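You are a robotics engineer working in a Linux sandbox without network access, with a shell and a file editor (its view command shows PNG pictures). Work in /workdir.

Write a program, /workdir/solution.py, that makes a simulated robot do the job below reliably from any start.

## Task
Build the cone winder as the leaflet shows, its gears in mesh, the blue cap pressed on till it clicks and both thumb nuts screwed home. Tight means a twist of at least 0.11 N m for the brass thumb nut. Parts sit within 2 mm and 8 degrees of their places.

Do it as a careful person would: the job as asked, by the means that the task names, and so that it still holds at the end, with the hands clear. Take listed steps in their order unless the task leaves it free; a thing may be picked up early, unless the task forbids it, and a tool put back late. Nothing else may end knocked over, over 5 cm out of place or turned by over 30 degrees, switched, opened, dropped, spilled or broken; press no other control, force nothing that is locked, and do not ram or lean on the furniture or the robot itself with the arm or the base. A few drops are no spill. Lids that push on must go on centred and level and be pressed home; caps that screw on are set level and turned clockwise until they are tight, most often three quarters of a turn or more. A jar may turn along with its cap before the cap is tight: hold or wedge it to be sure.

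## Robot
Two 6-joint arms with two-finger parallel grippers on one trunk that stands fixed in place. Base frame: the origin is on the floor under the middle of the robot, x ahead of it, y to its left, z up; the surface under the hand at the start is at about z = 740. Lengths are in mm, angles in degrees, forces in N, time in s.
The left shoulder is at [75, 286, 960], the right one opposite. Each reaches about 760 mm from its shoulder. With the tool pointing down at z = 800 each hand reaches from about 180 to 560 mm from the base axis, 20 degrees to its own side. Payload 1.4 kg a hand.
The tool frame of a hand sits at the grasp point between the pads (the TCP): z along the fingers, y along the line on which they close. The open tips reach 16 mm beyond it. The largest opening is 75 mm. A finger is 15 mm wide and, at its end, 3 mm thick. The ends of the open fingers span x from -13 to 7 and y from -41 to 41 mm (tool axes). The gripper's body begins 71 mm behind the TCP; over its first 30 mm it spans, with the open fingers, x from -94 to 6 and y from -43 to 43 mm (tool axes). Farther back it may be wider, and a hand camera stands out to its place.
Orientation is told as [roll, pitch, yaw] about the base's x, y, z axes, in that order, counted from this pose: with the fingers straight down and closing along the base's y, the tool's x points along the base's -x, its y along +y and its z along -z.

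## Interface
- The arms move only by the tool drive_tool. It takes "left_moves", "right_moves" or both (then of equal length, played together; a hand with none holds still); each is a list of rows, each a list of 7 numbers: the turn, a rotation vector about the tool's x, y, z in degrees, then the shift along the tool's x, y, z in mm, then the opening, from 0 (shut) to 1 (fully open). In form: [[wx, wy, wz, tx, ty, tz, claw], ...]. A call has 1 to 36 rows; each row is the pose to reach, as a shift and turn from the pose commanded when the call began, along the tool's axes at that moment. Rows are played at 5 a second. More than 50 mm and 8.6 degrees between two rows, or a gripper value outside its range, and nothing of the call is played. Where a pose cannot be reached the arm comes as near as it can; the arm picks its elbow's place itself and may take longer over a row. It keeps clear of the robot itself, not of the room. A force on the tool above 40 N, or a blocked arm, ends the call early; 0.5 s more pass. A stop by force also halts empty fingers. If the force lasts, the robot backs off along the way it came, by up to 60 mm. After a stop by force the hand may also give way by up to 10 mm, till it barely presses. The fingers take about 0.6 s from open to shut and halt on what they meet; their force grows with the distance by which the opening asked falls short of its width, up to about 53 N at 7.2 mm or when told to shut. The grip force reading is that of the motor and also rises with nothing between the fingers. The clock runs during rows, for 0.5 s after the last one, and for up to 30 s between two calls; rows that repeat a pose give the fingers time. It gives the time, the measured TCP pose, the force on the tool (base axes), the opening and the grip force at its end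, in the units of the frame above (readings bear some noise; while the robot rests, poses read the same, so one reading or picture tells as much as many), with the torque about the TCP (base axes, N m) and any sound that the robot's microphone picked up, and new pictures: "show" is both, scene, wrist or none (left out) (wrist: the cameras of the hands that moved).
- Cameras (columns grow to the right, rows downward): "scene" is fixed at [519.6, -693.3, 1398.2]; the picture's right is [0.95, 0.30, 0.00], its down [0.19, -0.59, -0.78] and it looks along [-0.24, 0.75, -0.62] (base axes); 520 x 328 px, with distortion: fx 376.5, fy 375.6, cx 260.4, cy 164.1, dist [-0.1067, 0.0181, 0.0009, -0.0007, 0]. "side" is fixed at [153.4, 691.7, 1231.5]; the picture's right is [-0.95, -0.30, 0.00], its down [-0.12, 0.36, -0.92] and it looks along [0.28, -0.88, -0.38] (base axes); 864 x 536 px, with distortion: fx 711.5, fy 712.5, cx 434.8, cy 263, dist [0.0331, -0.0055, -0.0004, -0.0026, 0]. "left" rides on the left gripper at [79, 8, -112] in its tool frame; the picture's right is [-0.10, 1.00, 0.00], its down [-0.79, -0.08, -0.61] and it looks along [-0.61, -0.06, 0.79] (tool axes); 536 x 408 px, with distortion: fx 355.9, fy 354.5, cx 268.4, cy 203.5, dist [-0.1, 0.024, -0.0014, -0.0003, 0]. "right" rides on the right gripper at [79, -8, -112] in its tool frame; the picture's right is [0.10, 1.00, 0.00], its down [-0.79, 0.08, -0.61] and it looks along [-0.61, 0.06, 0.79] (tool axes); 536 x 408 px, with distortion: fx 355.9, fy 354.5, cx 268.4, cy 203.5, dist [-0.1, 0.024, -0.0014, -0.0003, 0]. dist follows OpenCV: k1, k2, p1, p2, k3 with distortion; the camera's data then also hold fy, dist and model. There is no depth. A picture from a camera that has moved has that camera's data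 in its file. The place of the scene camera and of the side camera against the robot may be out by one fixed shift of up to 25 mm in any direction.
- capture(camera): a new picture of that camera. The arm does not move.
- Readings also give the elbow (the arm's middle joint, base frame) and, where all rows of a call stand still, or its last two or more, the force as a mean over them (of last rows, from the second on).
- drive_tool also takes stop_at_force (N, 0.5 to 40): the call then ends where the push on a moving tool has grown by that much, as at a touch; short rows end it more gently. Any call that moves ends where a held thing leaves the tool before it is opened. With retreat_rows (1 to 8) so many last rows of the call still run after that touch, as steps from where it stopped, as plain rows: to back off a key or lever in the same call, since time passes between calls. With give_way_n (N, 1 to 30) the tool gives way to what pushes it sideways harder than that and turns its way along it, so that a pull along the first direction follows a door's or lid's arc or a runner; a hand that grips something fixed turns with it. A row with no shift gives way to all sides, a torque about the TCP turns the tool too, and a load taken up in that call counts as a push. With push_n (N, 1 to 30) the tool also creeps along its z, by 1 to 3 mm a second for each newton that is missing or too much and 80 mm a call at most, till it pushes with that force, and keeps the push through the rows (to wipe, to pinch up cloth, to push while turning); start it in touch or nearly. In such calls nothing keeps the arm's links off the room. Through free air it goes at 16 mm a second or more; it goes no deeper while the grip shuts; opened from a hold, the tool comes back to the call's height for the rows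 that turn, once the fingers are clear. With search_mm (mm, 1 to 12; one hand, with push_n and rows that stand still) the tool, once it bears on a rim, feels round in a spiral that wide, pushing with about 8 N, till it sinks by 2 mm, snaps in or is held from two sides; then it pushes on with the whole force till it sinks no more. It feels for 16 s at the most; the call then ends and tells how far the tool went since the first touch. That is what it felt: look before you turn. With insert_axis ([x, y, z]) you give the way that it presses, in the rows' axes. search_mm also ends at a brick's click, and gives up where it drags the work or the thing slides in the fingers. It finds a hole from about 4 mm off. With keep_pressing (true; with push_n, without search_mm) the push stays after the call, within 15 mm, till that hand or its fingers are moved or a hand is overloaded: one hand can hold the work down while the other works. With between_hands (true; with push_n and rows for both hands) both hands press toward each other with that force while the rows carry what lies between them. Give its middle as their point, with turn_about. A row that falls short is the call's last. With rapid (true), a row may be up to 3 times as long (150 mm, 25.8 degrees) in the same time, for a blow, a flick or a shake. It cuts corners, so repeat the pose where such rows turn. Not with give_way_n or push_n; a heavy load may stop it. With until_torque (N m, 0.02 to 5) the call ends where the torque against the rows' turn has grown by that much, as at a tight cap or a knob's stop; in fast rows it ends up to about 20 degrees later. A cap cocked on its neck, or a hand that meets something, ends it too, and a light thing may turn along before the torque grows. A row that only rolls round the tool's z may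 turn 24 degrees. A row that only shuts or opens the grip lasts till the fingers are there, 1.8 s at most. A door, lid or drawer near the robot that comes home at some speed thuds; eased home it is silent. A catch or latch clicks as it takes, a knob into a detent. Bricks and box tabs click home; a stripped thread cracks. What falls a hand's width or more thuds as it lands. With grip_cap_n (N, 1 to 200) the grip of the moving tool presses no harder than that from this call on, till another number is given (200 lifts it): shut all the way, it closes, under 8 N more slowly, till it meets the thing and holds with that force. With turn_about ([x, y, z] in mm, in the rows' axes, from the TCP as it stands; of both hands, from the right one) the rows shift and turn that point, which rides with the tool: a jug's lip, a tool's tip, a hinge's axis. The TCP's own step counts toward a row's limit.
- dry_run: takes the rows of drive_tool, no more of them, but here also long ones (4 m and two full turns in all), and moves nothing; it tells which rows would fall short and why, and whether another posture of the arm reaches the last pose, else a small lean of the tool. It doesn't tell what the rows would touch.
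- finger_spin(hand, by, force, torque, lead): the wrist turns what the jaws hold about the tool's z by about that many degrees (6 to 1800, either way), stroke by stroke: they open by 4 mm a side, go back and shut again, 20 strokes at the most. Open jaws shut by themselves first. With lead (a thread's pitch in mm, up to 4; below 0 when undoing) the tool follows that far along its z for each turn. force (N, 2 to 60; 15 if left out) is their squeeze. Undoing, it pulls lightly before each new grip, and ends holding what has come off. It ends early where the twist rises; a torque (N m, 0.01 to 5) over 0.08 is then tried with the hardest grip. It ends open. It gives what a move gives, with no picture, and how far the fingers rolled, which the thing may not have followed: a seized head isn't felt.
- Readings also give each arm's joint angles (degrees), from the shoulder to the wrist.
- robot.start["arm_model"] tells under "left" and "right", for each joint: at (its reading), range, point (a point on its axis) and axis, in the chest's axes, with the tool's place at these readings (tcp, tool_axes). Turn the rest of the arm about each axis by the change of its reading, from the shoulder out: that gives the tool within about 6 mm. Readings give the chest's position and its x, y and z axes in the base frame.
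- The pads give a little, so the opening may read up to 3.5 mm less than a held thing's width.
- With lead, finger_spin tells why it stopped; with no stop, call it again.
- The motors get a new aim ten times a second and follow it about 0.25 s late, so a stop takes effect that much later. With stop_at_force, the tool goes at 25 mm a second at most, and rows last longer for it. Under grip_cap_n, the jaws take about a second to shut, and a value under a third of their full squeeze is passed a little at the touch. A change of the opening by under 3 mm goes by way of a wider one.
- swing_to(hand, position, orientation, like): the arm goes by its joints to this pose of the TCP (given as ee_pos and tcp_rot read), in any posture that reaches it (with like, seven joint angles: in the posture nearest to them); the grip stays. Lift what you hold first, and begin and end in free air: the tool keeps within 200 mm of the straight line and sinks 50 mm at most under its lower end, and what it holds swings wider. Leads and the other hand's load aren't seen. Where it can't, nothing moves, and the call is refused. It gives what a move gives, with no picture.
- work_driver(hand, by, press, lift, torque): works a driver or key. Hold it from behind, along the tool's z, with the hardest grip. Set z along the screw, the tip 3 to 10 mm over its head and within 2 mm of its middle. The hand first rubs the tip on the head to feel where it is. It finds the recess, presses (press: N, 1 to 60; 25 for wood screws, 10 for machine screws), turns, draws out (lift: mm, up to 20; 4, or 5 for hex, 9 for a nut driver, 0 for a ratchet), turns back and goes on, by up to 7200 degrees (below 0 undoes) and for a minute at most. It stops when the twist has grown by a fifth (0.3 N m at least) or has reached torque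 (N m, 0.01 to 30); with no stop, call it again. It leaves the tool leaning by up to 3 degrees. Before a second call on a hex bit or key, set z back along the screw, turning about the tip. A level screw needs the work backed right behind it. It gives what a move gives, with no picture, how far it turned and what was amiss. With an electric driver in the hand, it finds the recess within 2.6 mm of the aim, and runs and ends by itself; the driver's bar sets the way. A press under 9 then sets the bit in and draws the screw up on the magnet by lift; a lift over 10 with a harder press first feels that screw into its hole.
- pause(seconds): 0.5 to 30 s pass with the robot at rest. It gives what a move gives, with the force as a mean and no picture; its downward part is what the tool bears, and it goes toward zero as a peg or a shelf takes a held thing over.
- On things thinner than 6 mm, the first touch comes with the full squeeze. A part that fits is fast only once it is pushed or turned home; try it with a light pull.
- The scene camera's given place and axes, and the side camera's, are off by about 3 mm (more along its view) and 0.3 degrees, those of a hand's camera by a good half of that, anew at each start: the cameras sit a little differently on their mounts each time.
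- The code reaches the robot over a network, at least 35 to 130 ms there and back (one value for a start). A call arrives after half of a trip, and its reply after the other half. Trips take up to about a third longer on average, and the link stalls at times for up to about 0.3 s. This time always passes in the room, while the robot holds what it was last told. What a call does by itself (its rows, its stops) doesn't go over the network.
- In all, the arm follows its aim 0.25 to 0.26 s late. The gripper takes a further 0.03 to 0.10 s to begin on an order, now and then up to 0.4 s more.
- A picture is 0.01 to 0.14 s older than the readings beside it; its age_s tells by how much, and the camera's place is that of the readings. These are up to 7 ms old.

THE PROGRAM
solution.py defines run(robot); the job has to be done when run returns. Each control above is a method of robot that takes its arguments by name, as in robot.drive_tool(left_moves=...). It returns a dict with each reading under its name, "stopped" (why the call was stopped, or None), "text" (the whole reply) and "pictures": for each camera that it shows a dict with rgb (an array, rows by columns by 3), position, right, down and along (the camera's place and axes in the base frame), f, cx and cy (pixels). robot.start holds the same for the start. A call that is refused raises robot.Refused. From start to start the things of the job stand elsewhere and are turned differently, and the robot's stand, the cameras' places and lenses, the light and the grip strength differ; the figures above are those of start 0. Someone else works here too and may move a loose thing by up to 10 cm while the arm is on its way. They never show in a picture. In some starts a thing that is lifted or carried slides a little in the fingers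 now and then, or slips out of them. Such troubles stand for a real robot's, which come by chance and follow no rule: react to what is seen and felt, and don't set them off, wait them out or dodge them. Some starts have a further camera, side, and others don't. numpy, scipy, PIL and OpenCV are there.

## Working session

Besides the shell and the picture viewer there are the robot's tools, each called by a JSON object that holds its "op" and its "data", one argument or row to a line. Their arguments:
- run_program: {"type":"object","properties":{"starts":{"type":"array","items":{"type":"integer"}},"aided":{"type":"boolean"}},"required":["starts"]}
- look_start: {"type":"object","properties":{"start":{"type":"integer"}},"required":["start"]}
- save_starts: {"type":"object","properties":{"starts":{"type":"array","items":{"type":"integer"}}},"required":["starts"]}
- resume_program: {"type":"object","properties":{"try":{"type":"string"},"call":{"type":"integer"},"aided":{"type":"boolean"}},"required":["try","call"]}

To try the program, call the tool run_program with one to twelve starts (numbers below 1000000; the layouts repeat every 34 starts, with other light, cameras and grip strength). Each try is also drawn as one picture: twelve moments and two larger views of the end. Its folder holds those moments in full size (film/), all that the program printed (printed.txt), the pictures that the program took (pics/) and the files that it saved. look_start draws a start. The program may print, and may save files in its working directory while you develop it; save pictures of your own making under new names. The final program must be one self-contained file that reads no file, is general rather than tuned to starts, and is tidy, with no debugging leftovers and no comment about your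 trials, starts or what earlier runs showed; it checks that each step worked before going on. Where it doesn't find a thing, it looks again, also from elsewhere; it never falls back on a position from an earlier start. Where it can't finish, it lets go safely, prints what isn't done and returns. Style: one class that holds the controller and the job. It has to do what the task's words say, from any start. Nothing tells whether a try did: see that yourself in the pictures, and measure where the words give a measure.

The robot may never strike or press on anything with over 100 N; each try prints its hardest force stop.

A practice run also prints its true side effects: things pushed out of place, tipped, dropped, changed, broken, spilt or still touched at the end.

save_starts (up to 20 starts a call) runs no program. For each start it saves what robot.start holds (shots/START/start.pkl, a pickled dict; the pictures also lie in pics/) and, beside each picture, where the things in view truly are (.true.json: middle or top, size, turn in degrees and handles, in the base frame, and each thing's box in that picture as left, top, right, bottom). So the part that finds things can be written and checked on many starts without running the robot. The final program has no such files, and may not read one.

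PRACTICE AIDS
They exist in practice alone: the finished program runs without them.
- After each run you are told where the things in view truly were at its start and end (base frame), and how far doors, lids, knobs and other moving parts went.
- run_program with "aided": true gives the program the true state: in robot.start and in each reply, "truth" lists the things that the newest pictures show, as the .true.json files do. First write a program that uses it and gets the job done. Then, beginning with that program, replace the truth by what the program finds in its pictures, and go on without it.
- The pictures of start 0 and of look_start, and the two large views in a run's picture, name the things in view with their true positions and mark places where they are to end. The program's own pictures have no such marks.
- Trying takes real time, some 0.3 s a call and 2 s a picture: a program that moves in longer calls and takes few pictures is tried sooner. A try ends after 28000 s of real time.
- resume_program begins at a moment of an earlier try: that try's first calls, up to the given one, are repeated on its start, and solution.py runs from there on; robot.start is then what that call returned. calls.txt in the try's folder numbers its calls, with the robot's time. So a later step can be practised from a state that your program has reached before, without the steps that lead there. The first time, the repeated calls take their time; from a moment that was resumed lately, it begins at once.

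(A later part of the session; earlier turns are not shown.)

```bash
cd /workdir/dev; sed -n 1,360p src/e_job.py
```

```text
# ---------------------------------------------------------------- the job

TILTS = np.arange(0, 46, 5.0)
HEADINGS = np.arange(-126, 127, 6.0)
TILT_RANGE = (-33, 45)


class Trouble(Exception):
    """A step didn't work out."""


class WinderBuilder:
    def __init__(self, robot):
        self.robot = robot
        self.arms = [make_arm(robot.start, side) for side in ("right", "left")]
        self.base = None
        self.parts = [Record(kind=kind, pose=None, seated=False, last_place=None, handled=False, tried=[])
                      for kind in KINDS]
        self.reply = robot.start

    # ------------------------------------------------------------ moving

    def take_readings(self, reply):
        self.reply = reply
        for arm in self.arms:
            arm.joints = solve(arm, read_pose(reply, arm.side), np.array(reply[arm.side + "_joint angles"])[JOINTS])
            arm.gap = reply[arm.side + "_finger_gap"]

    def play(self, arm, commands, opening=None, **options):
        """Command the tool through poses, one a row. Returns whether a tight grip's twist or the arm's reach ended it."""
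        arm.opening = arm.opening if opening is None else opening
        path = []
        for command in commands:
            path += between(path[-1] if path else arm.command, command)
        for first in range(0, len(path), 36):
            some, back = path[first:first + 36], inverse(arm.command)
            rows = [[*turn_of(step[:3, :3]).tolist(), *step[:3, 3].tolist(), float(arm.opening / WIDEST)]
                    for step in (back @ pose for pose in some)]
            self.take_readings(self.robot.drive_tool(**{arm.side + "_moves": rows}, **options))
            stopped = self.reply["stopped"] or ""
            short = "out of reach" in self.reply["text"]
            arm.command = read_pose(self.reply, arm.side) if stopped else some[-1]
            if short and not stopped:
                arm.command = forward(arm, arm.joints + FRICTION * arm.sides + arm.sag)[0]
            if arm.held and (arm.gap < arm.held.grip.width / 2 or "left the tool" in stopped):
                part = arm.held.part
                part.pose, part.last_place, part.tried = None, self.load(arm)[:2, 3], []
                arm.sag, arm.held = arm.held.sag, None
                raise Trouble(f"the {part.kind.name} slipped out of the fingers")
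            if stopped and "torque grew" not in stopped and "left the tool" not in stopped:
                raise Trouble(f"the {arm.side} hand was held up")
            if stopped or short:
                return True
        return False

    def follow(self, arm, path, opening=None, touching=False, **options):
        """Move through joint readings, one a row, leading each joint by its friction and its sag."""
        leads, last = [], arm.joints
        for joints in path:
            arm.sides = np.clip(arm.sides + (joints - last) / 0.2, -1, 1)
            leads.append(joints + FRICTION * arm.sides + arm.sag)
            last = joints
        stopped = self.play(arm, forward(arm, np.clip(leads, *(arm.limits + [1, -1]).T))[0], opening, **options)
        if not (touching or stopped):
            arm.sag = arm.sag + np.clip(last - arm.joints, -1, 1) / 2
        return stopped

    def trace(self, arm, poses, **options):
        """Move the tool through poses, one a row."""
        return self.follow(arm, aim(arm, np.array(poses), arm.sides, np.tile(arm.joints, (len(poses), 1))), **options)

    def glide(self, arm, pose, step=10.0, **options):
        """Move the tool along a straight line, easing into its end."""
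        start = true_tool(arm)
        poses = [start, *between(start, pose, step)]
        return self.trace(arm, [*poses[1:-1], nudge(pose, offset(pose, poses[-2]) / 3), pose], **options)

    def settle(self, arm, pose, tolerance=1.2):
        """Come to a pose in free air, and try again while the arm comes to rest beside it."""
        for _ in range(3):
            self.glide(arm, pose)
            if np.linalg.norm(offset(true_tool(arm), pose)[:3] * [1, 1, 0.4]) < tolerance:
                break

    def grasp(self, arm, opening, force=200):
        """Move the fingers only."""
        self.play(arm, [arm.command], opening, grip_cap_n=force)

    def travel(self, arm, goal, opening=None):
        """Go to a pose over everything that stands in the way, and no higher."""
        for other in self.arms:
            if other is not arm and not other.parked:
                self.park(other)
        self.cross(arm, goal, opening)
        arm.parked = False

    def park(self, arm):
        self.cross(arm, hand_pose((290, 400 * arm.outward, 960), 10 * arm.outward, 0), None)
        arm.parked = True

    def cross(self, arm, goal, opening):
        start = true_tool(arm)
        gaps = [arm.gap] if opening in (None, arm.opening) else np.linspace(arm.gap, opening, 3)
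        if np.abs(offset(start, goal)).max() < 1 and len(gaps) == 1:
            return
        wanted, best = 12 if arm.calibrated else 40, None
        for stops in self.routes(arm, start, goal):
            tools = true_tool(arm, joint_path(arm, stops, 3))
            room = np.min([self.clearance(tools, gap, arm.held, floor=0) for gap in gaps], axis=0)
            route = Record(stops=stops, room=min(room.min(), wanted), at_ends=min(room[0], room[-1]))
            if best is None or route.room > best.room + (len(stops) > 2):
                best = route
            if best.room >= wanted or (len(stops) > 2 and best.room > route.at_ends - 2):
                break
        self.note("  route", len(best.stops), best.room, best.at_ends) if best.room < wanted or len(best.stops) > 2 else None
        if best.room < min(0, best.at_ends - 2):
            raise Trouble(f"the {arm.side} hand has no free way")
        rise = [*aim(arm, np.array(between(start, best.stops[0], 25)))]
        descent = [*aim(arm, np.array(between(best.stops[-1], goal, 20)))] if best.stops[-1] is not goal else []
        if len(gaps) > 1 and best.stops[0] is not start:
            self.follow(arm, rise)
            rise = rise[-1:]
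        self.follow(arm, [*rise, *joint_path(arm, best.stops)[1:], *descent], opening)
        if np.linalg.norm(offset(true_tool(arm), goal)[:3]) > 30:
            raise Trouble(f"the {arm.side} hand didn't get where it was sent")

    def routes(self, arm, start, goal):
        """Ways from over one pose to over another: the direct ones from low to high, then those round a corner."""
        for level in np.arange(min(start[2, 3], goal[2, 3]), max(start[2, 3], goal[2, 3], 1000) + 1, 15):
            first, last = (self.reachable_over(arm, pose, level) for pose in (start, goal))
            yield first, last
        corners = np.array([frame((*(far * way), 0)) @ end for far in (70, 150) for end in (last, first) for way in circle(8)])
        for corner in corners[strain(arm, corners) < 100]:
            yield first, self.reachable_over(arm, corner, 930), last

    @staticmethod
    def reachable_over(arm, pose, level):
        """The pose raised toward a level as far as the arm reaches."""
        lifts = np.linspace(level - pose[2, 3], 0, 9)
        if lifts[0] < 1:
            return pose
        poses = np.array([raised(pose, lift) for lift in lifts])
        return next(iter(poses[strain(arm, poses) < 100]), pose)

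    # ------------------------------------------------------------ room for the hand

    def standing(self, but=None):
        """The shapes and poses of all known things that rest on the table or on the base."""
        held = [arm.held.part for arm in self.arms if arm.held]
        things = [(part.kind.model, part.pose) for part in self.parts
                  if part.pose is not None and all(part is not other for other in (but, *held))]
        return things + ([(BASE.model, self.base)] if self.base is not None else [])

    def clearance(self, tools, gap, held=None, but=None, floor=30):
        """The least distance of the hand, and of what it holds, from all things, for an array of tool poses.

        For the hand's body the table counts as higher by floor. The fingers and their load may come down to it.
        """
        fingers, body = hand_points(gap)
        load = [carry(held.pose, solid.corners) for solid in held.part.kind.model.solids
                if solid.corners is not None] if held else []
        local = np.vstack([body, fingers, *load]).astype(np.float32)
        points = local @ np.swapaxes(tools[:, :3, :3], 1, 2).astype(np.float32) + tools[:, None, :3, 3].astype(np.float32)
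        heights = points[..., 2] - TABLE - np.where(np.arange(len(local)) < len(body), floor, -10)
        least = np.minimum(heights, distance_over(TRUNK, points)).min(1)
        lowest, highest = points.min((0, 1)), points.max((0, 1))
        if self.base is not None:
            least = np.minimum(least, distance_over(SURROUNDINGS, carry(inverse(self.base), points)).min(1))
        for model, pose in self.standing(but):
            if np.all((pose[:2, 3] > lowest[:2] - 130) & (pose[:2, 3] < highest[:2] + 130)):
                least = np.minimum(least, distance_to(model, carry(inverse(pose), points), lean_of(pose) < 45).min(1))
        return least

    def awkwardness(self, arm, part, pose, lift, spare):
        """A cost for each tilt and heading with which an arm may hold a part at a pose and rise from there."""
        kind = part.kind
        tools = np.array([grip_pose(kind.grip, pose, yaw, tilt) for tilt in TILTS for yaw in HEADINGS])
        cost = np.maximum(strain(arm, tools), strain(arm, frame((0, 0, lift)) @ tools) / 2)
        able = cost < 100
        if able.any():
            room = self.clearance(tools[able], kind.grip.width + spare, but=part)
            room = np.minimum(room, distance_over(kind.model, carry(inverse(pose) @ tools[able], hand_points(0)[1])).min(1))
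            eyes = (tools[able] @ arm.mount)[:, :3, 3] + [0, 0, lift]
            unseen = hidden(eyes, carry(pose, [0, 0, lift + kind.height / 2]), self.blockers(part), 5)
            cost[able] += crowding(room) + 3 * unseen
        return cost.reshape(len(TILTS), len(HEADINGS))

    def plan(self, part, seat):
        """How to take a part: straight to its seat or, if one grip can't do that, to a better place on the table."""
        plan = self.plan_mounting(part, seat) if lean_of(part.pose) < UPRIGHT else None
        return plan if plan and plan.cost < 100 else self.plan_righting(part)

    def plan_mounting(self, part, seat):
        """The cheapest way to take a part and set it on a seat with one grip, unlike those that were tried in vain."""
        kind, plans = part.kind, []
        for arm in self.arms:
            taking = self.awkwardness(arm, part, part.pose, rise_over(kind, kind.grip, part.pose) + 25, 12)
            release = raised(seat.pose, seat.drop)
            setting = self.awkwardness(arm, part, release, TABLE + seat.top + 14 - release[2, 3], 5)
            twist = yaw_of(seat.pose) - yaw_of(part.pose)
            twists = np.arange(-240, 241, 6.0) if not seat.period else twist + seat.period * np.arange(
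                -(400 // seat.period), 400 // seat.period + 1)
            firsts = HEADINGS if kind.grip.yaws is None else wrap(yaw_of(part.pose) + np.array(kind.grip.yaws))
            lasts = firsts[:, None] + twists
            for tilt, take, put in zip(TILTS, taking, setting):
                cost = (np.interp(firsts, HEADINGS, take, 200, 200)[:, None] + np.interp(lasts, HEADINGS, put, 200, 200)
                        + (np.abs(firsts[:, None]) + np.abs(lasts)) / 100 + (tilt / 30) ** 2)
                for old in part.tried:
                    alike = np.exp(-np.square((firsts[:, None] - old.first) / 25)) + np.exp(-np.square((lasts - old.last) / 25))
                    cost += (old.arm is arm) * np.exp(-np.square((tilt - old.tilt) / 12)) * alike
                row, column = np.unravel_index(np.argmin(cost), cost.shape)
                plans.append(Record(cost=cost[row, column], arm=arm, grip=kind.grip, tilt=tilt, first=firsts[row],
                                    last=lasts[row, column], mounts=True))
        return min(plans, key=lambda plan: plan.cost)

    def plan_righting(self, part):
        """The cheapest way to take a part across its axis, so that tilting the hand can stand it on its foot."""
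        kind, pose = part.kind, part.pose
        along = np.degrees(np.arctan2(pose[1, 2], pose[0, 2]))
        ways = np.array([(yaw, tilt) for yaw in (*HEADINGS, along, wrap(along + 180)) for tilt in np.arange(-35, 46, 5.0)])
        askew = np.abs(np.sin(np.radians(ways[:, 0] - along))) * np.hypot(*pose[:2, 2])
        (yaws, tilts), askew = ways[askew < 0.16].T, askew[askew < 0.16]
        plans = []
        for (height, width), below in product(kind.fall.holds, (2, 5, 8)):
            hold = Record(width=width, at=np.r_[kind.grip.at[:2], height], below=below, yaws=None)
            tools = np.array([grip_pose(hold, pose, yaw, tilt) for yaw, tilt in zip(yaws, tilts)])
            needed = tilt_of(inverse(pose) @ tools)
            left = np.abs(needed - np.clip(needed, *TILT_RANGE))
            own = np.min([distance_to(kind.model, carry(inverse(pose) @ frame((0, 0, lift)) @ tools,
                                                        np.vstack(hand_points(width + spare)))).min(1) - spare / 4
                          for lift, spare in ((0, 4), (0, 14), (10, 14), (20, 14), (35, 14))], axis=0)
            cost = (toppling(kind, left)
                    + np.interp(own, (-4, -2, 1), (200, 10, 0)) + np.square(askew / 0.1) + (8 - below) / 3
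                    + np.interp(carry(pose, hold.at)[2] - below - TABLE, (0, 3), (10, 0), 200) + (tilts / 30) ** 2
                    + crowding(self.clearance(tools, width + 12, but=part, floor=5)))
            for arm in self.arms:
                total = cost + np.maximum(strain(arm, tools), strain(arm, frame((0, 0, 50)) @ tools) / 2) + sum(
                    2 * (old.arm is arm) * np.exp(-np.square((tilts - old.tilt) / 12) - np.square((yaws - old.first) / 25))
                    for old in part.tried)
                best = np.argmin(total)
                plans.append(Record(cost=total[best], arm=arm, grip=hold, tilt=tilts[best], first=yaws[best],
                                    last=yaws[best], mounts=False))
        return min(plans, key=lambda plan: plan.cost)

    # ------------------------------------------------------------ seeing

    def calibrate_camera(self, arm, picture):
        """Find where the camera sits on the hand, from the outline of the open fingers."""
        view, outline = make_view(picture, arm.given_mount), finger_outline(arm.gap)
        best = max((fit(view, outline, np.eye(4), spread_of(1.7, 1.7, 1.7, 0.17, 0.17, 0.17), (5, 3, 2), start=frame(step))
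                    for step in box_corners(*[(-2.5, 0, 2.5)] * 3)), key=lambda result: result.support)
        arm.mount = inverse(best.pose) @ arm.given_mount
        return best.support > 0.6

    def blockers(self, but=None):
        return [planes for model, pose in self.standing(but) if model is not BASE.model or but is not BASE
                for planes in placed(model.hulls, pose)]

    def aim_view(self, view):
        """Set a view's camera where the arm's present calibration puts it."""
        view.tool = true_tool(view.arm, view.joints, view.sides)
        self.shift_view(view, view.tool)

    @staticmethod
    def shift_view(view, tool):
        view.tool, view.eye, view.blockers = tool, tool @ view.arm.mount, placed(hand_hulls(view.gap), tool)

    def look(self, arm, touching=False):
        """Take a picture. Where it shows the base, that corrects the camera's pose and, in free air, the arm's errors."""
        picture = self.robot.capture(camera=arm.side)["pictures"][arm.side]
        arm.joints = solve(arm, camera_pose(picture) @ inverse(arm.given_mount), arm.joints)
        view = make_view(picture, None)
        view.arm, view.joints, view.sides, view.gap, view.on_base = arm, arm.joints, arm.sides, arm.gap, False
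        kept = np.exp(-np.abs(arm.joints - arm.last_look).max() / 30)
        fade = np.r_[np.ones(27), np.full(6, kept)]
        arm.errors, arm.last_look = arm.errors * fade, arm.joints
        arm.spread = arm.spread * np.outer(fade, fade) + spread_of(*np.zeros(27), *LOCAL_SPREAD) * (1 - kept ** 2)
        self.aim_view(view)
        start = None
        if not arm.calibrated:
            found = search_base(view)
            if found is None or found.support < 0.55 or found.count < 50:
                return view
            if self.base is None:
                self.base = self.level_base(view, found.pose)
            start = found.pose
        self.sight_base(view, start, touching)
        return view

    @staticmethod
    def level_base(view, seen):
        """Where the base stands, given that it lies level on the table and that the camera errs mostly at the wrist."""
        wrist = carry(view.tool, [-44, 0, -200])
        return upright([*(wrist + seen[:3, :3].T @ (seen[:3, 3] - wrist))[:2], TABLE])

    def sight_base(self, view, start, touching):
        arm = view.arm
        trials = arm.errors + np.vstack([np.zeros(33), np.eye(33) * 0.01])
        tools = true_tool(arm, view.joints, view.sides, trials)
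        slope = offset(self.base, tools[0] @ inverse(tools[1:]) @ self.base).T / 0.01
        loose = spread_of(3, 3, 3, 0.6, 0.6, 0.6) if touching else spread_of(0.2, 0.2, 0.2, 0.04, 0.04, 0.04)
        spread = slope @ arm.spread @ slope.T + loose
        blockers = self.blockers(BASE)
        if arm.held:
            blockers += placed(arm.held.part.kind.model.hulls, view.tool @ arm.held.pose)
        reaches = (3, 2) if start is not None else (8, 5, 3, 2)
        result = fit(view, BASE.model, self.base, spread, reaches, blockers, start)
        if result.support < 0.55 and result.share > 0.15 and start is None:
            steps = [np.r_[step, 0, 0, 0] for step in box_corners((-4, 0, 4), (-4, 0, 4), [0])]
            result = max((fit(view, BASE.model, self.base, 4 * spread, (6, 4, 2.5, 2), blockers, nudge(self.base, step))
                          for step in steps), key=lambda result: result.count)
        view.base_fit = result
        if result.support < 0.5 or result.count < 15:
            return
        if not touching:
            gain = arm.spread @ slope.T @ np.linalg.inv(spread)
            arm.errors = arm.errors + gain @ offset(self.base, result.pose)
            arm.spread = arm.spread - gain @ (spread - result.spread) @ gain.T
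            arm.calibrated = True
        view.on_base = True
        self.shift_view(view, self.base @ inverse(result.pose) @ view.tool)

    def viewpoint(self, arm, point, height, tilt=0.0):
        """A pose whose camera has a point in the clear part of its picture, from as near to a height and tilt as it can.

        Returns its cost and the pose.
        """
        bearing = np.degrees(np.arctan2(*(np.asarray(point[:2]) - arm.points[0, :2])[::-1]))
        poses, costs = [], []
        for lean in np.arange(tilt, 41, 5):
            pose = hand_pose((0, 0, 0), np.clip(bearing, -35, 35), lean)
            eye, ray = (pose @ arm.mount)[:3, 3], pose[:3, :3] @ turn([0, -22, 0])[:, 2]
            for change in (-40, -20, 0, 20, 40, 60):
                poses.append(frame(point - ray * (height + change) / -ray[2] - eye) @ pose)
                costs.append(0.06 * (lean - tilt) + abs(change) / 30)
        poses = np.array(poses)
        costs = costs + strain(arm, poses) + 10 * np.maximum(14 - self.clearance(poses, 0), 0)
        return costs.min(), poses[np.argmin(costs)]

    def overlook(self, point, height, tilt=0.0):
        """Look down at a point with the hand that does so best."""
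        options = [(*self.viewpoint(arm, np.array(point), height, tilt), arm) for arm in self.arms]
        _, pose, arm = min(options, key=lambda option: option[0] + option[2].parked)
        self.travel(arm, pose, 0)
        return self.look(arm)

    def vantage(self, arm, tool, point, gap):
        """The pose nearest to the given one, but farther back or higher, whose camera has a point well in its picture."""
        back = turn([0, 0, heading_of(tool)])[:, 0] * -1
        steps = np.array([back * far + (0, 0, up) for far in range(0, 150, 10) for up in (0, 20, 40, 60)])
        poses = np.array([frame(step) @ tool for step in steps])
        seen = inverse(poses @ arm.mount) @ [*point, 1]
        aside = np.degrees(np.arctan2(-seen[:, 1], seen[:, 2]))
        cost = (np.linalg.norm(steps, axis=1) + 30 * np.maximum(aside - 22, 0) + 10 * strain(arm, poses)
                + 100 * np.maximum(7 - self.clearance(poses, gap, arm.held), 0))
        return poses[np.argmin(cost)]

    def survey(self, parts):
        """Look over the table with both hands till the parts have been seen from two places."""
        spots = [(0, 480, -90, 0), (1, 480, 0, 0), (1, 340, 110, -10), (0, 350, -210, -10), (0, 500, -250, 0),
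```

```bash
cd /workdir/dev; sed -n 360,700p src/e_job.py
```

```text
        spots = [(0, 480, -90, 0), (1, 480, 0, 0), (1, 340, 110, -10), (0, 350, -210, -10), (0, 500, -250, 0),
                 (0, 320, -40, -10), (1, 520, 140, 0), (1, 330, -20, -10), (0, 560, -100, 0), (1, 560, 20, 0)]
        views, sightings = [], []
        for part in parts:
            part.pose = None
        for index, x, y, tilt in spots:
            arm = self.arms[index]
            self.travel(arm, self.viewpoint(arm, np.array([x, y, TABLE]), 320, tilt)[1], 0)
            views.append(self.look(arm))
            while views and all(arm.calibrated for arm in self.arms):
                view = views.pop()
                if not view.on_base:
                    self.aim_view(view)
                kinds = {part.kind.name: part.kind for part in parts if part.pose is None}.values()
                sightings += search_table(view, kinds, self.blockers())
                self.identify(parts, sightings, 0.75)
            if all(part.pose is not None for part in parts):
                return
        if not all(arm.calibrated for arm in self.arms):
            raise Trouble("the base wasn't found")
        self.identify(parts, sightings, 0.4)

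    def identify(self, parts, sightings, needed):
        """Give each part the free place that its sightings speak for most, if their scores add up to enough.

        From afar the brass gear's hub looks like a nut, so the nuts wait for that gear.
        """
        for part in parts:
            hub_unplaced = part.kind is NUT and self.part(BRASS_GEAR).pose is None
            if part.pose is not None or (hub_unplaced and needed > 0.5):
                continue
            found = [result for result in sightings if result.kind is part.kind and self.is_free(result.pose[:3, 3])]
            groups = [[other for other in found if np.linalg.norm(offset(one.pose, other.pose)[:2]) < 10] for one in found]
            best = max(groups, key=lambda group: sum(result.score - 0.1 for result in group), default=[])
            if sum(result.score for result in best) > needed:
                pose = max(best, key=lambda result: result.score).pose
                part.pose = upright([*pose[:2, 3], TABLE], yaw_of(pose))

    def is_free(self, place):
        return all(distance_over(model, carry(inverse(pose), [[*place[:2], TABLE - 50]]))[0] > 4
                   for model, pose in self.standing())

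    def locate(self, view, part, needed=0.3):
        """Find a loose part at or near its last place. Returns its pose, or None."""
        kind, blockers, stands = part.kind, self.blockers(part), lean_of(part.pose) < UPRIGHT
        on_table = stands and part.pose[2, 3] < TABLE + 8
        found = search_part(view, kind, part.pose[:2, 3], (25, 25), blockers) if on_table else []
        priors = [part.pose] + [upright([*result.pose[:2, 3], TABLE], yaw_of(result.pose))
                                for result in found[:1] if result.score > 0.3]
        unsure, lean = 1 if view.on_base else 3, 0.3 if stands else 2
        spread = spread_of(4, 4, unsure, lean, lean, 4) + depth_spread(view, part.pose, unsure)
        best = best_fit(view, kind.model, priors, spread, (5, 3, 2, 2), blockers)
        if best.support < 0.45:
            priors = [best.pose, *(frame(step) @ part.pose for step in box_corners((-5, 0, 5), (-5, 0, 5), (-unsure, unsure)))]
            best = best_fit(view, kind.model, priors, spread, (6, 4, 2.5, 2), blockers)
        self.note("located", kind.name, best.support, offset(part.pose, best.pose), self.true_of(kind))
        if best.support < needed:
            return None
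        return best.pose @ upright(yaw=square_turn(kind, [(view, best.pose)], blockers) if kind is LARGE_GEAR else 0)

    def see_neighbours(self, view, part):
        """Correct the places of the loose parts that a view shows near a part. Returns the largest correction."""
        moved = 0.0
        for other in self.parts:
            if other is part or other.seated or other.pose is None:
                continue
            near = np.linalg.norm(offset(part.pose, other.pose)[:2]) < 130
            if near and sight(view, other.kind.model, other.pose, self.blockers(other)).share > 0.6:
                pose = self.locate(view, other, 0.45)
                if pose is not None:
                    moved, other.pose = max(moved, np.linalg.norm(offset(other.pose, pose)[:2])), pose
        return moved

    def see_held(self, view):
        """Measure how the held part sits in the fingers, between which it may slide and swing.

        Returns how far it has moved there, or None if it isn't made out.
        """
        held, blockers = view.arm.held, self.blockers()
        prior, pad, model = view.tool @ held.pose, carry(view.tool, PAD), held.part.kind.model
        heading = heading_of(view.tool)
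        spread = spread_about(prior, pad, spread_of(0.8, 0.5, 0.8, 0.6, 2, 2), heading)
        result = fit(view, model, prior, spread, (6, 4, 2.5, 2), blockers)
        self.note("held", view.arm.gap, result.support, result.count, offset(prior, result.pose), self.true_of(held.part.kind))
        if result.support < 0.85 * held.support:
            twist = 120 / model.solids[0].count if model.solids[0].kind == "teeth" else 7
            twisted = [turned(prior, pad, yaw) for yaw in ((-twist, 0, twist) if held.part.kind.period else (0,))]
            axes = turn([0, 0, heading])
            priors = [frame(pad + axes @ [ahead, 0, -down], turn(axes[:, 1] * swing)) @ frame(-pad) @ pose
                      for pose in twisted for ahead in (-3, 3) for down in (-3, 0, 3, 6, 10, 14) for swing in (-10, 0, 10)]
            spread = spread_about(prior, pad, spread_of(3, 0.7, 3, 1.5, 6, 6), heading)
            other = best_fit(view, model, priors, spread, (6, 4, 2.5, 2), blockers)
            self.note("  wider", other.support, other.count, offset(prior, other.pose))
            result = other if other.support > result.support + 0.05 else result
        if result.support < 0.3:
            return None
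        held.pose, held.support = inverse(view.tool) @ result.pose, result.support
        return np.linalg.norm(carry(result.pose @ inverse(prior), pad) - pad)

    def see_seated(self, view, part, seat):
        """Look whether a part is on its shaft, and whether it is down on its seat."""
        kind = part.kind
        lifts = np.r_[np.arange(0, 15, 3.5), TABLE + seat.top - seat.pose[2, 3]]
        yaws = kind.yaws if len(kind.yaws) < 15 else (0,)
        droops = (0, 4, 8) if kind is CRANK else (0,)
        start = upright(seat.pose[:3, 3], yaw_of(seat.pose if part.pose is None else part.pose))
        priors = [raised(start, lift + droop / 5) @ frame(axes=turn([0, -droop, yaw]))
                  for yaw in yaws for lift in lifts for droop in droops]
        lean = 2 if kind is CRANK else 0.5
        best = best_fit(view, kind.model, priors, spread_of(0.8, 0.8, 1.5, lean, lean, 3), blockers=self.blockers(part))
        self.note("seated", kind.name, best.support, best.count, offset(seat.pose, best.pose), self.true_of(kind))
        height = best.pose[2, 3] - seat.pose[2, 3]
        part.seated = best.support > 0.35 and abs(height) < 4
        part.pose = upright(start[:3, 3] + [0, 0, 0 if part.seated else height], yaw_of(best.pose))
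        if best.support <= 0.35:
            part.pose = None

    def see_square(self, seat):
        """Turn a seat as its gear's square is turned. The teeth tell the fine turn, close views of the square the rest."""
        gear, sightings = self.part(seat.gear), []
        kind, blockers = gear.kind, self.blockers(gear)
        for tilt in (15, 30):
            view = self.peer(gear, tilt)
            starts = [gear.pose] if sightings else [gear.pose @ upright(yaw=yaw) for yaw in kind.yaws]
            best = best_fit(view, kind.model, starts, spread_of(0.7, 0.7, 1, 0.3, 0.3, 3), blockers=blockers)
            if best.support > 0.35:
                sightings.append((view, best.pose))
                gear.pose = upright(gear.pose[:3, 3], yaw_of(best.pose))
        if not sightings:
            raise Trouble(f"the {kind.name} isn't made out on its shaft")
        gear.pose = gear.pose @ upright(yaw=square_turn(kind, sightings, blockers))
        seat.pose = upright(seat.pose[:3, 3], seat.yaw + wrap(yaw_of(gear.pose) - seat.yaw, 90))
        self.note("square", best.support, yaw_of(seat.pose), self.true_of(kind))

    def peer(self, part, tilt):
        """Look closely at a part between open fingers, from as near to a tilt as there is room for."""
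        point, options = carry(part.pose, [0, 0, part.kind.height]), []
        ways = np.array(list(product(range(-60, 61, 20), TILTS, range(25, 100, 18), (10, 30, 50))))
        tools = np.array([hand_pose(point + [0, 0, up], yaw, lean) @ frame((back, 0, 0)) for yaw, lean, up, back in ways])
        common = np.abs(ways - [0, tilt, 25, 10]) @ [0.01, 0.1, 0.05, 0.02] + crowding(self.clearance(tools, 50) - 5)
        for arm in self.arms:
            unseen = hidden((tools @ arm.mount)[:, :3, 3], point - [12, 0, 0], self.blockers(part), 5)
            cost = common + strain(arm, tools) + 10 * unseen
            options.append((cost.min() + arm.parked, arm, tools[np.argmin(cost)]))
        _, arm, tool = min(options, key=lambda option: option[0])
        self.travel(arm, tool, 50)
        return self.look(arm)

    def find(self, part, seat):
        """Look for a part that isn't where it was: on its shaft, round its last place, and all over the table."""
        place = self.base[:2, 3] if part.last_place is None else part.last_place
        self.see_seated(self.overlook(seat.pose[:3, 3], 200), part, seat)
        if part.pose is None and part.handled:
            part.handled = False
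            self.search_round(part, place)
        for parts in ([part], [other for other in self.parts if not other.seated]):
            if part.pose is None:
                self.survey(parts)
        if part.pose is None:
            self.search_round(part, place + (25, 25))
        if part.pose is None:
            raise Trouble(f"the {part.kind.name} wasn't found")
        if np.linalg.norm(part.pose[:2, 3] - place) > 15:
            part.tried = []

    def search_round(self, part, place):
        """Look round a place for a part that may have fallen, and examine what seems to be it."""
        examined = []
        for step in ((0, 0), (-110, 0), (110, 0), (-50, 170), (-50, -170), (-210, 0), (70, 170), (70, -170)):
            middle = np.clip(place + step, *np.transpose(BENCH))
            view = self.overlook([*middle, TABLE], 250)
            grounds = [(middle, (130, 150), TABLE), (self.base[:2, 3], (60, 105), TABLE + PLATE)]
            sightings = search_fallen(view, part.kind, grounds, known_scene(view, self.standing()))
            self.note("sightings", [(s.pose[:3, 3].round().tolist(), round(lean_of(s.pose)), round(s.score, 2)) for s in sightings[:3]], self.true_of(part.kind))
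            for sighting in [sighting for sighting in sightings if sighting.score > 0.36][:6]:
                core = carry(sighting.pose, part.kind.fall.core)
                if all(np.linalg.norm(core - other) > 25 for other in examined):
                    examined.append(core)
                    part.pose = sighting.pose
                    self.examine(part)
                    if part.pose is not None:
                        return

    def examine(self, part):
        """Look closely, from above and at a slant, how a part rests near its supposed place, if it is there at all."""
        kind, core = part.kind, carry(part.pose, part.kind.fall.core)
        view = self.overlook(core, 170)
        grounds = [(core[:2], (35, 35), level) for level in (TABLE, TABLE + PLATE)]
        guesses = [guess for guess in search_fallen(view, kind, grounds, known_scene(view, self.standing(part)))
                   if guess.score > 0.28][:15]
        if guesses:
            part.pose = guesses[0].pose
            view = self.overlook(carry(part.pose, kind.fall.core), 130, 25)
            scene = known_scene(view, self.standing(part))
        part.pose, most = None, 0
        for guess in guesses:
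            spread = guess.spread + spread_of(2, 2, 1.5, 3, 3, 3)
            check = judge(view, kind, fit(view, kind.model, guess.pose, spread, (8, 5, 3, 2), scene.hulls), scene)
            stands = lean_of(check.pose) < UPRIGHT
            evidence = (guess.evidence + check.evidence) * (1.15 if stands else 1)
            if guess.score + check.score > 0.72 and evidence > most:
                part.pose = upright([*check.pose[:2, 3], guess.level], yaw_of(check.pose)) if stands else check.pose
                most = evidence
                self.note("  guess", check.pose[:3, 3], lean_of(guess.pose), lean_of(check.pose), guess.score, check.score, evidence)
        self.note("examined", len(guesses), part.pose is not None, self.true_of(kind))

    # ------------------------------------------------------------ taking a part

    def reach_for(self, part, seat):
        """Bring an open hand over a loose part, in a way that suits its seat. Returns the plan."""
        kind = part.kind
        for _ in range(4):
            plan = self.plan(part, seat)
            self.note("plan", kind.name, plan.arm.side, plan.tilt, plan.first, plan.last, plan.cost)
            self.note("  righting", plan.grip.at[2], plan.grip.below, lean_of(part.pose)) if not plan.mounts else None
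            if plan.cost > 100:
                raise Trouble(f"no hand can take the {kind.name} to its place")
            part.tried.append(plan)
            over = raised(grip_pose(plan.grip, part.pose, plan.first, plan.tilt), rise_over(kind, plan.grip, part.pose) + 25)
            opening = min(plan.grip.width + 14, WIDEST)
            self.travel(plan.arm, self.vantage(plan.arm, over, part.pose[:3, 3], opening), opening)
            view = self.look(plan.arm)
            before, part.last_place, part.pose = part.pose, part.pose[:2, 3], self.locate(view, part)
            if part.pose is None:
                break
            twist = wrap(yaw_of(part.pose) - yaw_of(before), seat.period) if seat.period and plan.mounts else 0.0
            moved = max(np.linalg.norm(offset(before, part.pose)[:2]), self.see_neighbours(view, part))
            if abs(twist) < 11 and moved < 8 and lean_of(inverse(before) @ part.pose) < 5:
                plan.first += twist if plan.grip.yaws else 0.0
                return plan
            part.tried.pop()
        raise Trouble(f"the {kind.name} isn't where it was")

    def pick(self, part, seat):
        """Take a loose part and lift it a little. Returns the plan."""
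        plan, kind = self.reach_for(part, seat), part.kind
        arm, target = plan.arm, grip_pose(plan.grip, part.pose, plan.first, plan.tilt)
        self.travel(arm, raised(target, rise_over(kind, plan.grip, part.pose) + 8))
        self.glide(arm, raised(target, 2), step=8)
        self.settle(arm, target, 1.5)
        view = self.look(arm)
        found = best_fit(view, kind.model, [frame(step) @ part.pose for step in 2.5 * np.c_[[(0, 0), *circle(4)], np.zeros(5)]],
                         spread_of(2, 2, 0.7, 0.2, 0.2, 2) + depth_spread(view, part.pose, 1.5), (6, 4, 2.5, 2),
                         self.blockers(part))
        self.note("at grip", found.support, offset(view.tool, grip_pose(plan.grip, found.pose, plan.first, plan.tilt)))
        if found.support < 0.25:
            raise Trouble(f"the {kind.name} isn't between the fingers")
        part.pose = found.pose
        self.grasp(arm, 0)
        arm.held = Record(part=part, grip=plan.grip, pose=squeezed(inverse(view.tool) @ part.pose, plan.grip),
                          support=found.support, sag=arm.sag)
        self.settle(arm, raised(true_tool(arm), 20), 4)
        part.handled, slid = True, self.see_held(self.look(arm))
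        if slid is None or slid > 4:
            raise Trouble(f"the {kind.name} slid in the fingers")
        return plan

    # ------------------------------------------------------------ setting a part

    @staticmethod
    def load(arm):
        """The pose of the part that an arm holds."""
        return true_tool(arm) @ arm.held.pose

    @staticmethod
    def tool_at(arm, pose, height=None):
        """The tool's pose that holds its part at a pose, or over it at a height above the table."""
        return raised(pose, 0 if height is None else TABLE + height - pose[2, 3]) @ inverse(arm.held.pose)

    def bring(self, plan, seat):
        """Carry the held part over its seat. Returns the pose there that suits the hand best."""
        arm, goal = plan.arm, seat.pose
        twist = wrap(plan.last - heading_of(self.tool_at(arm, goal)))
        goal = goal @ upright(yaw=twist - wrap(twist, seat.period) if seat.period else twist)
        over = self.tool_at(arm, goal, seat.top + 14)
        vantage = self.vantage(arm, over, [goal[0, 3] + 25, goal[1, 3], TABLE + PLATE], arm.gap)
        if np.linalg.norm(offset(over, vantage)[:3]) > 35:
            self.travel(arm, vantage)
            self.see_held(self.look(arm))
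        self.travel(arm, over)
        if self.see_held(self.look(arm)) is None and self.see_held(self.look(arm)) is None:
            raise Trouble(f"the {arm.held.part.kind.name} can't be made out in the fingers")
        return goal

    def lower(self, arm, goal, height, step=6.0, **options):
        """Move the held part along the upright through a pose to a height. Returns the height that it reached."""
        start = self.load(arm)[2, 3] - TABLE
        levels = np.linspace(start, height, int(abs(height - start) / step) + 2)
        self.trace(arm, [self.tool_at(arm, goal, level) for level in (*levels[1:-1], (levels[-2] + 2 * height) / 3, height)],
                   touching=True, **options)
        self.note("  lowered to", height, offset(raised(goal, TABLE + height - goal[2, 3]), self.load(arm)), self.reply[arm.side + "_force"], arm.gap)
        return self.load(arm)[2, 3] - TABLE

    def push(self, arm, goal, height, step=6.0):
        """Lower the held part to a height, and aim deeper while friction holds it up. Returns the height that it reached."""
        for deeper in (1, 7, 14):
            reached = self.lower(arm, goal, height - deeper, step)
            if reached < height + 1.5:
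                break
        return reached

    def wiggle(self, arm, goal, height, twist):
        """Press the held part toward a height, circling round a pose and twisting to and fro."""
        poses = [frame((*(2.5 * step), 0)) @ goal @ upright(yaw=twist * step[1]) for step in circle(12 if twist else 8)]
        self.trace(arm, [self.tool_at(arm, pose, height) for pose in (*poses, goal)], touching=True)

    def work_down(self, arm, goal, height):
        """Push a part with a square hole down to a height, and wiggle it where it jams."""
        for _ in range(3):
            if self.push(arm, goal, height) < height + 5:
                return
            self.wiggle(arm, goal, height - 5, 6)
        raise Trouble(f"the {arm.held.part.kind.name} jams above its seat")

    def find_hole(self, arm, goal, top, catch=2.2, depth=7.0, twists=(0,)):
        """Feel for a tip with the held part's hole. After each miss, slide across where the tip is then most likely.

        Returns the goal with the twist at which the part went on.
        """
        spots = table_grid((0, 0), (6, 6), 0.5) * [1, 1, 0]
        near = np.exp(-np.square(spots[:, None] - spots).sum(2) / (catch ** 2 + 2))
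        odds = np.outer([0.25 if twist else 1 for twist in twists], (1 + np.square(spots).sum(1) / 8) ** -2.5)
        outward = turn([0, 0, heading_of(true_tool(arm))])[:, 0]
        skid = np.clip((tilt_of(true_tool(arm)) - 15) / 4, 0, 7)
        for attempt in range(10 + 2 * len(twists)):
            row, column = np.unravel_index(np.argmax(odds @ near), odds.shape)
            drag, twisted = (7 - skid) * (attempt > 0), goal @ upright(yaw=twists[row])
            aimed = frame(spots[column] - outward * (0.2 * skid + 0.35 * drag)) @ twisted
            self.settle(arm, self.tool_at(arm, aimed, top + 4), 1.5)
            self.trace(arm, [self.tool_at(arm, aimed, top + height) for height in (1, -1.5, -2.5)], touching=True)
            first = offset(goal, self.load(arm))[:2]
            self.trace(arm, [self.tool_at(arm, frame(outward * drag * share) @ aimed, top - reach)
                             for share, reach in zip(np.linspace(0, 1, 6), (5, 7, 8, 9, 9, 9))], touching=True)
            last, sunk = offset(goal, self.load(arm))[:2], TABLE + top - self.load(arm)[2, 3]
            self.note("  hole", attempt, twists[row], first, last, sunk)
            if 1 < sunk < depth / 2:
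                self.wiggle(arm, frame((*last, 0)) @ twisted, top - 12, 1.5 * max(twists))
                last, sunk = offset(goal, self.load(arm))[:2], TABLE + top - self.load(arm)[2, 3]
                self.note("  rubbed", last, sunk)
            if sunk > depth / 2 and np.linalg.norm(last) < 6:
                return twisted
```

```bash
cd /workdir/dev; sed -n 700,1021p src/e_job.py
```

```text
                return twisted
            if sunk < -8:
                break
            way = np.linspace(first, last, 8)
            odds[row] *= 1 - 0.85 * np.exp(-np.square(np.square(spots[:, None, :2] - way).sum(2).min(1) / catch ** 2))
            self.lower(arm, aimed, top + 8)
            if attempt % 2:
                self.see_held(self.look(arm))
        raise Trouble(f"the {arm.held.part.kind.name} didn't find its place")

    def let_go(self, arm, pose, spare=9):
        """Open the fingers round a part that is to rest at a pose, and rise clear of it."""
        held, part = arm.held, arm.held.part
        arm.held, part.pose, part.last_place = None, pose, pose[:2, 3]
        self.grasp(arm, min(held.grip.width + spare, WIDEST))
        arm.sag = held.sag
        self.glide(arm, raised(true_tool(arm), rise_over(part.kind, held.grip, pose) + 12))

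    def set_down(self, arm):
        """Put the held part on a free spot of the table nearby, as upright as the hand can tilt it."""
        held, part, now = arm.held, arm.held.part, self.load(arm)
        kind, options = part.kind, []
        spots = np.r_[[[*now[:2, 3], TABLE]], table_grid(self.base[:2, 3] - (75, 15), (135, 225), 30)]
        bearings = np.degrees(np.arctan2(*(spots[:, :2] - arm.points[0, :2]).T[::-1]))
        headings = np.r_[np.full(len(spots), heading_of(true_tool(arm))), bearings, bearings - 60, bearings + 60]
        needed = tilt_of(inverse(held.pose))
        for tilt in {np.clip(needed, TILT_RANGE[0] + margin, TILT_RANGE[1] - margin) for margin in (-9, -5, 0, 4, 8, 14, 25)}:
            axes = (hand_pose((0, 0, 0), 0, tilt) @ held.pose)[:3, :3]
            resting, left = frame((0, 0, -lowest_point(kind.model, axes)), axes), abs(needed - tilt)
            goals = np.array([upright(spot, heading) @ resting for spot, heading in zip([*spots] * 4, headings)])
            tools = goals @ inverse(held.pose)
            cost = (np.linalg.norm(goals[:, :2, 3] - now[:2, 3], axis=1) / 40 + np.abs(headings - headings[0]) / 60
                    + toppling(kind, left) + strain(arm, tools) + strain(arm, frame((0, 0, 40)) @ tools) / 2
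                    + crowding(self.clearance(frame((0, 0, 10)) @ tools, arm.gap + 20, held, floor=5) - 10))
            if left > kind.fall.tips_at:
                again = np.array([hand_pose(tool[:3, 3], heading, TILT_RANGE[int(needed < 0)])
                                  for tool, heading in zip(frame((0, 0, 15)) @ tools, headings)])
                cost += np.minimum(strain(arm, again) + crowding(self.clearance(again, WIDEST, floor=0) - 10), 30)
            options.append((cost.min(), goals[np.argmin(cost)]))
        cost, goal = min(options, key=lambda option: option[0])
        self.note("set down", goal[:3, 3], needed, lean_of(goal), heading_of(self.tool_at(arm, goal)), cost)
        if np.abs(offset(raised(goal, now[2, 3] - goal[2, 3]), now)).max() > 3 or now[2, 3] > goal[2, 3] + 30:
            self.travel(arm, self.tool_at(arm, raised(goal, 25)))
            self.see_held(self.look(arm))
            axes = (self.load(arm) if lean_of(goal) > UPRIGHT else goal)[:3, :3]
            goal = frame((*goal[:2, 3], TABLE - lowest_point(kind.model, axes)), axes)
        self.lower(arm, goal, goal[2, 3] - TABLE - 5)
        self.let_go(arm, goal, 20)
        if lean_of(goal) > UPRIGHT / 2:
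            self.examine(part)

    def seat(self, shaft, height, yaw=0.0, period=0, drop=0.0, gear=None):
        """A place on a shaft, or on the square of a gear there.

        period is the turn after which a part fits again, drop how far above its place it may be let go.
        """
        pose = self.base @ upright((*shaft.at, height), yaw)
        return Record(pose=pose, yaw=yaw_of(pose), period=period, top=shaft.top, drop=drop, gear=gear)

    def part(self, kind):
        return next(part for part in self.parts if part.kind is kind)

    def free_hands(self):
        """After a mishap, set down what is held and rise clear of the work."""
        for arm in self.arms:
            if arm.held:
                self.set_down(arm)
            elif not arm.parked:
                self.grasp(arm, min(max(arm.opening, arm.gap + 9, 25), WIDEST))
                self.glide(arm, self.reachable_over(arm, true_tool(arm), true_tool(arm)[2, 3] + 40))
                if "robot's body" in self.reply["text"]:
                    self.glide(arm, frame((60, 0, 15)) @ true_tool(arm))

    def persist(self, action, tries):
        """Do something, and begin again with free hands after a mishap."""
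        for attempt in range(tries):
            try:
                if attempt:
                    self.free_hands()
                return action()
            except Trouble as trouble:
                self.note("TROUBLE", trouble)
                last = trouble
        raise last

    def mount(self, part, seat, setter):
        """Take a part to its seat, set it there, and look that it sits."""
        def attempt():
            if part.pose is None:
                self.find(part, seat)
            if not part.seated:
                if seat.gear and part.pose[2, 3] < seat.pose[2, 3]:
                    self.see_square(seat)
                plan = self.pick(part, seat)
                if not plan.mounts:
                    raise Trouble(f"the {part.kind.name} has to be stood up first")
                self.let_go(plan.arm, setter(plan.arm, self.bring(plan, seat), seat))
                self.travel(plan.arm, self.vantage(plan.arm, true_tool(plan.arm), seat.pose[:3, 3], plan.arm.gap))
                self.see_seated(self.look(plan.arm), part, seat)
            if not part.seated and part.pose is not None:
                self.see_seated(self.overlook(seat.pose[:3, 3], 150, 25), part, seat)
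            if not part.seated:
                raise Trouble(f"the {part.kind.name} doesn't sit on its seat")

        self.persist(attempt, 12)

    # ------------------------------------------------------------ ways to set a part; each returns where it is to rest

    def slide_on(self, arm, goal, seat):
        """Lower a part along its shaft as far as the palm allows, in a grip so light that it can right itself."""
        self.find_hole(arm, goal, seat.top)
        heights = goal[2, 3] - TABLE + np.arange(0, seat.drop + 1, 2.0)
        body = hand_points(0)[1]
        room = [distance_over(BASE.model, carry(inverse(self.base) @ self.tool_at(arm, goal, height), body)).min()
                for height in heights]
        if self.push(arm, goal, seat.top - 16) > seat.top - 10:
            raise Trouble(f"the {arm.held.part.kind.name} didn't go onto its shaft")
        self.grasp(arm, 0, 10)
        self.lower(arm, goal, next(iter(heights[np.array(room) > 6]), heights[-1]), 8)
        return goal

    def mesh(self, arm, goal, seat):
        """Lower a gear with its teeth between those of the gear that is there."""
        kind = arm.held.part.kind
        other = self.part(SMALL_GEAR if kind is BRASS_GEAR else BRASS_GEAR)
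        count, other_count = kind.model.solids[0].count, other.kind.model.solids[0].count
        toward = np.degrees(np.arctan2(*(other.pose - goal)[1::-1, 3]))
        meshing = toward - (180 - (toward + 180 - yaw_of(other.pose)) * other_count) / count
        twist = wrap(meshing - yaw_of(goal), 360 / count)
        self.find_hole(arm, goal @ upright(yaw=twist), seat.top)
        self.grasp(arm, 0, 20)
        for share in (0, 1 / 3, -1 / 3, 1 / 6, -1 / 6, 1 / 2, 0, 1 / 4, -1 / 4):
            aimed = goal @ upright(yaw=twist + share * 360 / count)
            self.lower(arm, aimed, GEAR_SEAT + 13)
            if self.push(arm, aimed, GEAR_SEAT + 2, 3) < GEAR_SEAT + 5:
                goal = goal if kind is LARGE_GEAR else aimed
                self.lower(arm, goal, GEAR_SEAT - 1)
                return goal
        raise Trouble(f"the {kind.name} didn't mesh")

    def set_on_square(self, arm, goal, seat):
        """Lower a part with a square hole onto a gear's square."""
        crank = arm.held.part.kind is CRANK
        top = GEAR_SEAT + (LARGE_GEAR if crank else SMALL_GEAR).height
        self.settle(arm, self.tool_at(arm, goal, seat.top + 5), 2.0)
        self.lower(arm, goal, top + 6)
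        self.see_held(self.look(arm))
        goal = self.find_hole(arm, goal, top, 1.5, twists=(0, 5, -5))
        self.work_down(arm, goal, SQUARE_SEAT)
        if crank:
            goal = upright(goal[:3, 3], seat.yaw)
            self.lower(arm, goal, SQUARE_SEAT)
        return goal

    def press_on(self, arm, goal, seat):
        """Push the cap down its shaft, harder and harder till it clicks."""
        self.find_hole(arm, goal, seat.top, depth=5)
        for depth in (12, 20, 28, 36, 46):
            reached = self.lower(arm, goal, CAP_SEAT - depth)
            if "snap" in self.reply["text"]:
                self.lower(arm, goal, reached - 2, 20)
                return goal
        raise Trouble("the blue cap didn't click")

    def set_on_tip(self, arm, goal, seat):
        """Set a nut on the plain tip of a shaft."""
        self.find_hole(arm, goal, seat.top, depth=4)
        self.lower(arm, goal, goal[2, 3] - TABLE)
        return goal

    def set_on_tab(self, arm, goal, seat):
        goal = self.find_hole(arm, goal, seat.top, 1.5, twists=(0, 5, -5))
        self.work_down(arm, goal, PLATE + 1)
        self.lower(arm, goal, PLATE)
        return goal

    # ------------------------------------------------------------ screwing a nut home

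    def turning_room(self, part):
        """The arm and tilt with which a hand turns farthest round a nut, and the headings between which it does."""
        options = []
        for arm in self.arms:
            costs = np.maximum(self.awkwardness(arm, part, part.pose, 20, 10),
                               self.awkwardness(arm, part, raised(part.pose, -7), 0, 10))
            for tilt, cost in zip(TILTS, costs):
                options += [(min(HEADINGS[last] - HEADINGS[first], 138) / 10 - cost[first:last + 1].max() - tilt / 20,
                             arm, tilt, HEADINGS[last], HEADINGS[first])
                            for first in range(len(HEADINGS)) for last in range(first + 6, min(first + 24, len(HEADINGS)))]
        return max(options, key=lambda option: option[0])[1:]

    def swing(self, arm, part, tilt, heading, sink=0.0, **options):
        """Turn the hand round a nut to a heading."""
        start = heading_of(true_tool(arm))
        self.trace(arm, [grip_pose(NUT.grip, raised(part.pose, -sink * share), start + (heading - start) * share, tilt)
                         for share in np.linspace(0, 1, int(abs(heading - start) / 7.7) + 2)[1:]], **options)

    def clear_heading(self, arm, part, tilt, headings):
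        """The first of the headings from which the camera of a hand round a nut sees the most of it."""
        eyes = np.array([grip_pose(NUT.grip, part.pose, heading, tilt) @ arm.mount for heading in headings])[:, :3, 3]
        rim = carry(part.pose, np.c_[0.7 * NUT.grip.width * circle(8), np.full(8, NUT.height)])
        return headings[np.argmin(sum(hidden(eyes, point, self.blockers(part)) for point in rim))]

    def screw_home(self, part, home):
        """Turn a nut stroke by stroke, and watch it sink, till it has stood firm at its home height more than once."""
        arm, tilt, first, last = self.turning_room(part)
        watch = self.clear_heading(arm, part, tilt, np.arange(first, last - 1, -6))
        self.note("turning", arm.side, tilt, first, last, watch)
        opening, lead, firm, heights = NUT.grip.width + 10, PITCH * (first - last) / 360, 0, []
        self.travel(arm, raised(grip_pose(NUT.grip, part.pose, watch, tilt), 25), opening)
        self.settle(arm, grip_pose(NUT.grip, part.pose, watch, tilt), 2.0)
        while True:
            found = fit(self.look(arm), NUT.model, part.pose, spread_of(0.5, 0.5, 1.5, 0.3, 0.3, 1), (4, 3, 2), self.blockers(part))
            part.pose = raised(part.pose, 0.6 * (found.pose - part.pose)[2, 3] * (found.support > 0.45))
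            height = part.pose[2, 3] - home
            heights.append(height)
            self.note("  nut", found.support, offset(raised(part.pose, -height), found.pose)[:3], height, self.true_of(NUT))
            if height < 3.5 and firm >= (2 if height < 0.4 else 4):
                break
            if len(heights) > 10 and heights[-11] - height < 0.6:
                raise Trouble("a thumb nut doesn't go down its thread")
            if watch != first:
                self.swing(arm, part, tilt, first)
            nearly_home = height < 2.2 or firm
            self.grasp(arm, 0, 30 if nearly_home else 18)
            if arm.gap < NUT.grip.width / 2:
                part.pose, part.seated = None, False
                raise Trouble("a thumb nut is gone from its shaft")
            self.swing(arm, part, tilt, last, lead + 3 * (height > 6.5), touching=True,
                       **({"until_torque": 0.22} if nearly_home else {}))
            firm = firm + 1 if self.reply["stopped"] else 0
            part.pose = raised(part.pose, 0 if firm else -np.clip(height, 0, lead))
            self.grasp(arm, opening)
            self.swing(arm, part, tilt, watch)
        self.glide(arm, raised(true_tool(arm), 25))

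    # ------------------------------------------------------------ the steps of the leaflet

    def note(self, *things):
        pass

    def begin(self):
        for arm in self.arms:
            self.calibrate_camera(arm, self.robot.start["pictures"][arm.side])
        self.survey(self.parts)

    def mount_nut(self, shaft):
        seat = self.seat(shaft, shaft.top - 4.1)
        part = min((part for part in self.parts if part.kind is NUT and not part.seated),
                   key=lambda part: np.inf if part.pose is None else self.plan(part, seat).cost)

        def attempt():
            self.mount(part, seat, self.set_on_tip)
            self.screw_home(part, TABLE + shaft.top - 11.4)

        self.persist(attempt, 3)

    def trim_crank(self):
        """Turn the crank back to where the leaflet shows it, if the work on the nuts has carried it round."""
        part, seat = self.part(CRANK), self.seat(LEFT_SHAFT, SQUARE_SEAT, CRANK_YAW, CRANK.period)
        priors = [seat.pose @ upright(yaw=yaw) @ frame(axes=turn([0, -2, 0])) for yaw in range(-60, 61, 3)]
        for _ in range(4):
            view = self.overlook(carry(part.pose, [-25, 0, 15]), 170)
            found = best_fit(view, CRANK.model, priors, spread_of(0.5, 0.5, 1, 1, 1, 3), blockers=self.blockers(part))
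            self.note("crank at", found.support, offset(seat.pose, found.pose), self.true_of(CRANK))
            if found.support < 0.3:
                raise Trouble("the crank isn't made out on its shaft")
            part.pose, part.tried = upright(seat.pose[:3, 3], yaw_of(found.pose)), []
            if abs(wrap(yaw_of(part.pose) - seat.yaw)) < 2.5:
                return
            plan = self.plan_mounting(part, seat)
            if plan.cost > 100:
                break
            start, end = (grip_pose(CRANK.grip, raised(pose, 12), plan.first, plan.tilt) for pose in (part.pose, seat.pose))
            self.travel(plan.arm, raised(start, 40), CRANK.grip.width + 14)
            self.settle(plan.arm, start)
            self.grasp(plan.arm, 0, 12)
            self.settle(plan.arm, end, 0.8)
            self.grasp(plan.arm, CRANK.grip.width + 14)
            self.glide(plan.arm, raised(end, 40))
        raise Trouble("the crank isn't turned as the leaflet shows it")

    def steps(self):
        def simply(kind, setter, *seat, **details):
            return lambda: self.mount(self.part(kind), self.seat(*seat, **details), setter)

        return {"small gear": simply(SMALL_GEAR, self.slide_on, SPINDLE, GEAR_SEAT, drop=36),
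                "brass gear": simply(BRASS_GEAR, self.mesh, MIDDLE_SHAFT, GEAR_SEAT, period=20),
                "large gear": simply(LARGE_GEAR, self.mesh, LEFT_SHAFT, GEAR_SEAT, period=90),
                "crank": simply(CRANK, self.set_on_square, LEFT_SHAFT, SQUARE_SEAT, CRANK_YAW, period=360, gear=LARGE_GEAR),
                "blue cap": simply(CAP, self.press_on, MIDDLE_SHAFT, CAP_SEAT),
                "cone plate": simply(CONE_PLATE, self.set_on_square, SPINDLE, SQUARE_SEAT, period=90, gear=SMALL_GEAR),
                "cone": simply(CONE, self.slide_on, SPINDLE, CONE_SEAT),
                "nut over the crank": lambda: self.mount_nut(LEFT_SHAFT),
                "nut over the cone": lambda: self.mount_nut(SPINDLE),
                "yarn guide": simply(GUIDE, self.set_on_tab, TAB, PLATE, yaw=90, period=180),
                "crank's turn": lambda: self.persist(self.trim_crank, 2)}

    def build(self):
        """Take the steps in their order, and leave the hands clear of the work."""
        steps = self.steps()
        try:
            self.begin()
            for name in list(steps):
                steps[name]()
                del steps[name]
        except (Trouble, self.robot.Refused) as trouble:
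            print(f"Stopped, as {trouble}. Not done: {', '.join(steps)}.")
        try:
            self.persist(self.withdraw, 3)
        except (Trouble, self.robot.Refused) as trouble:
            print(f"The hands aren't back at rest, as {trouble}.")

    def withdraw(self):
        for arm in self.arms:
            if not arm.parked:
                if arm.held:
                    self.set_down(arm)
                self.park(arm)


def run(robot):
    WinderBuilder(robot).build()
```

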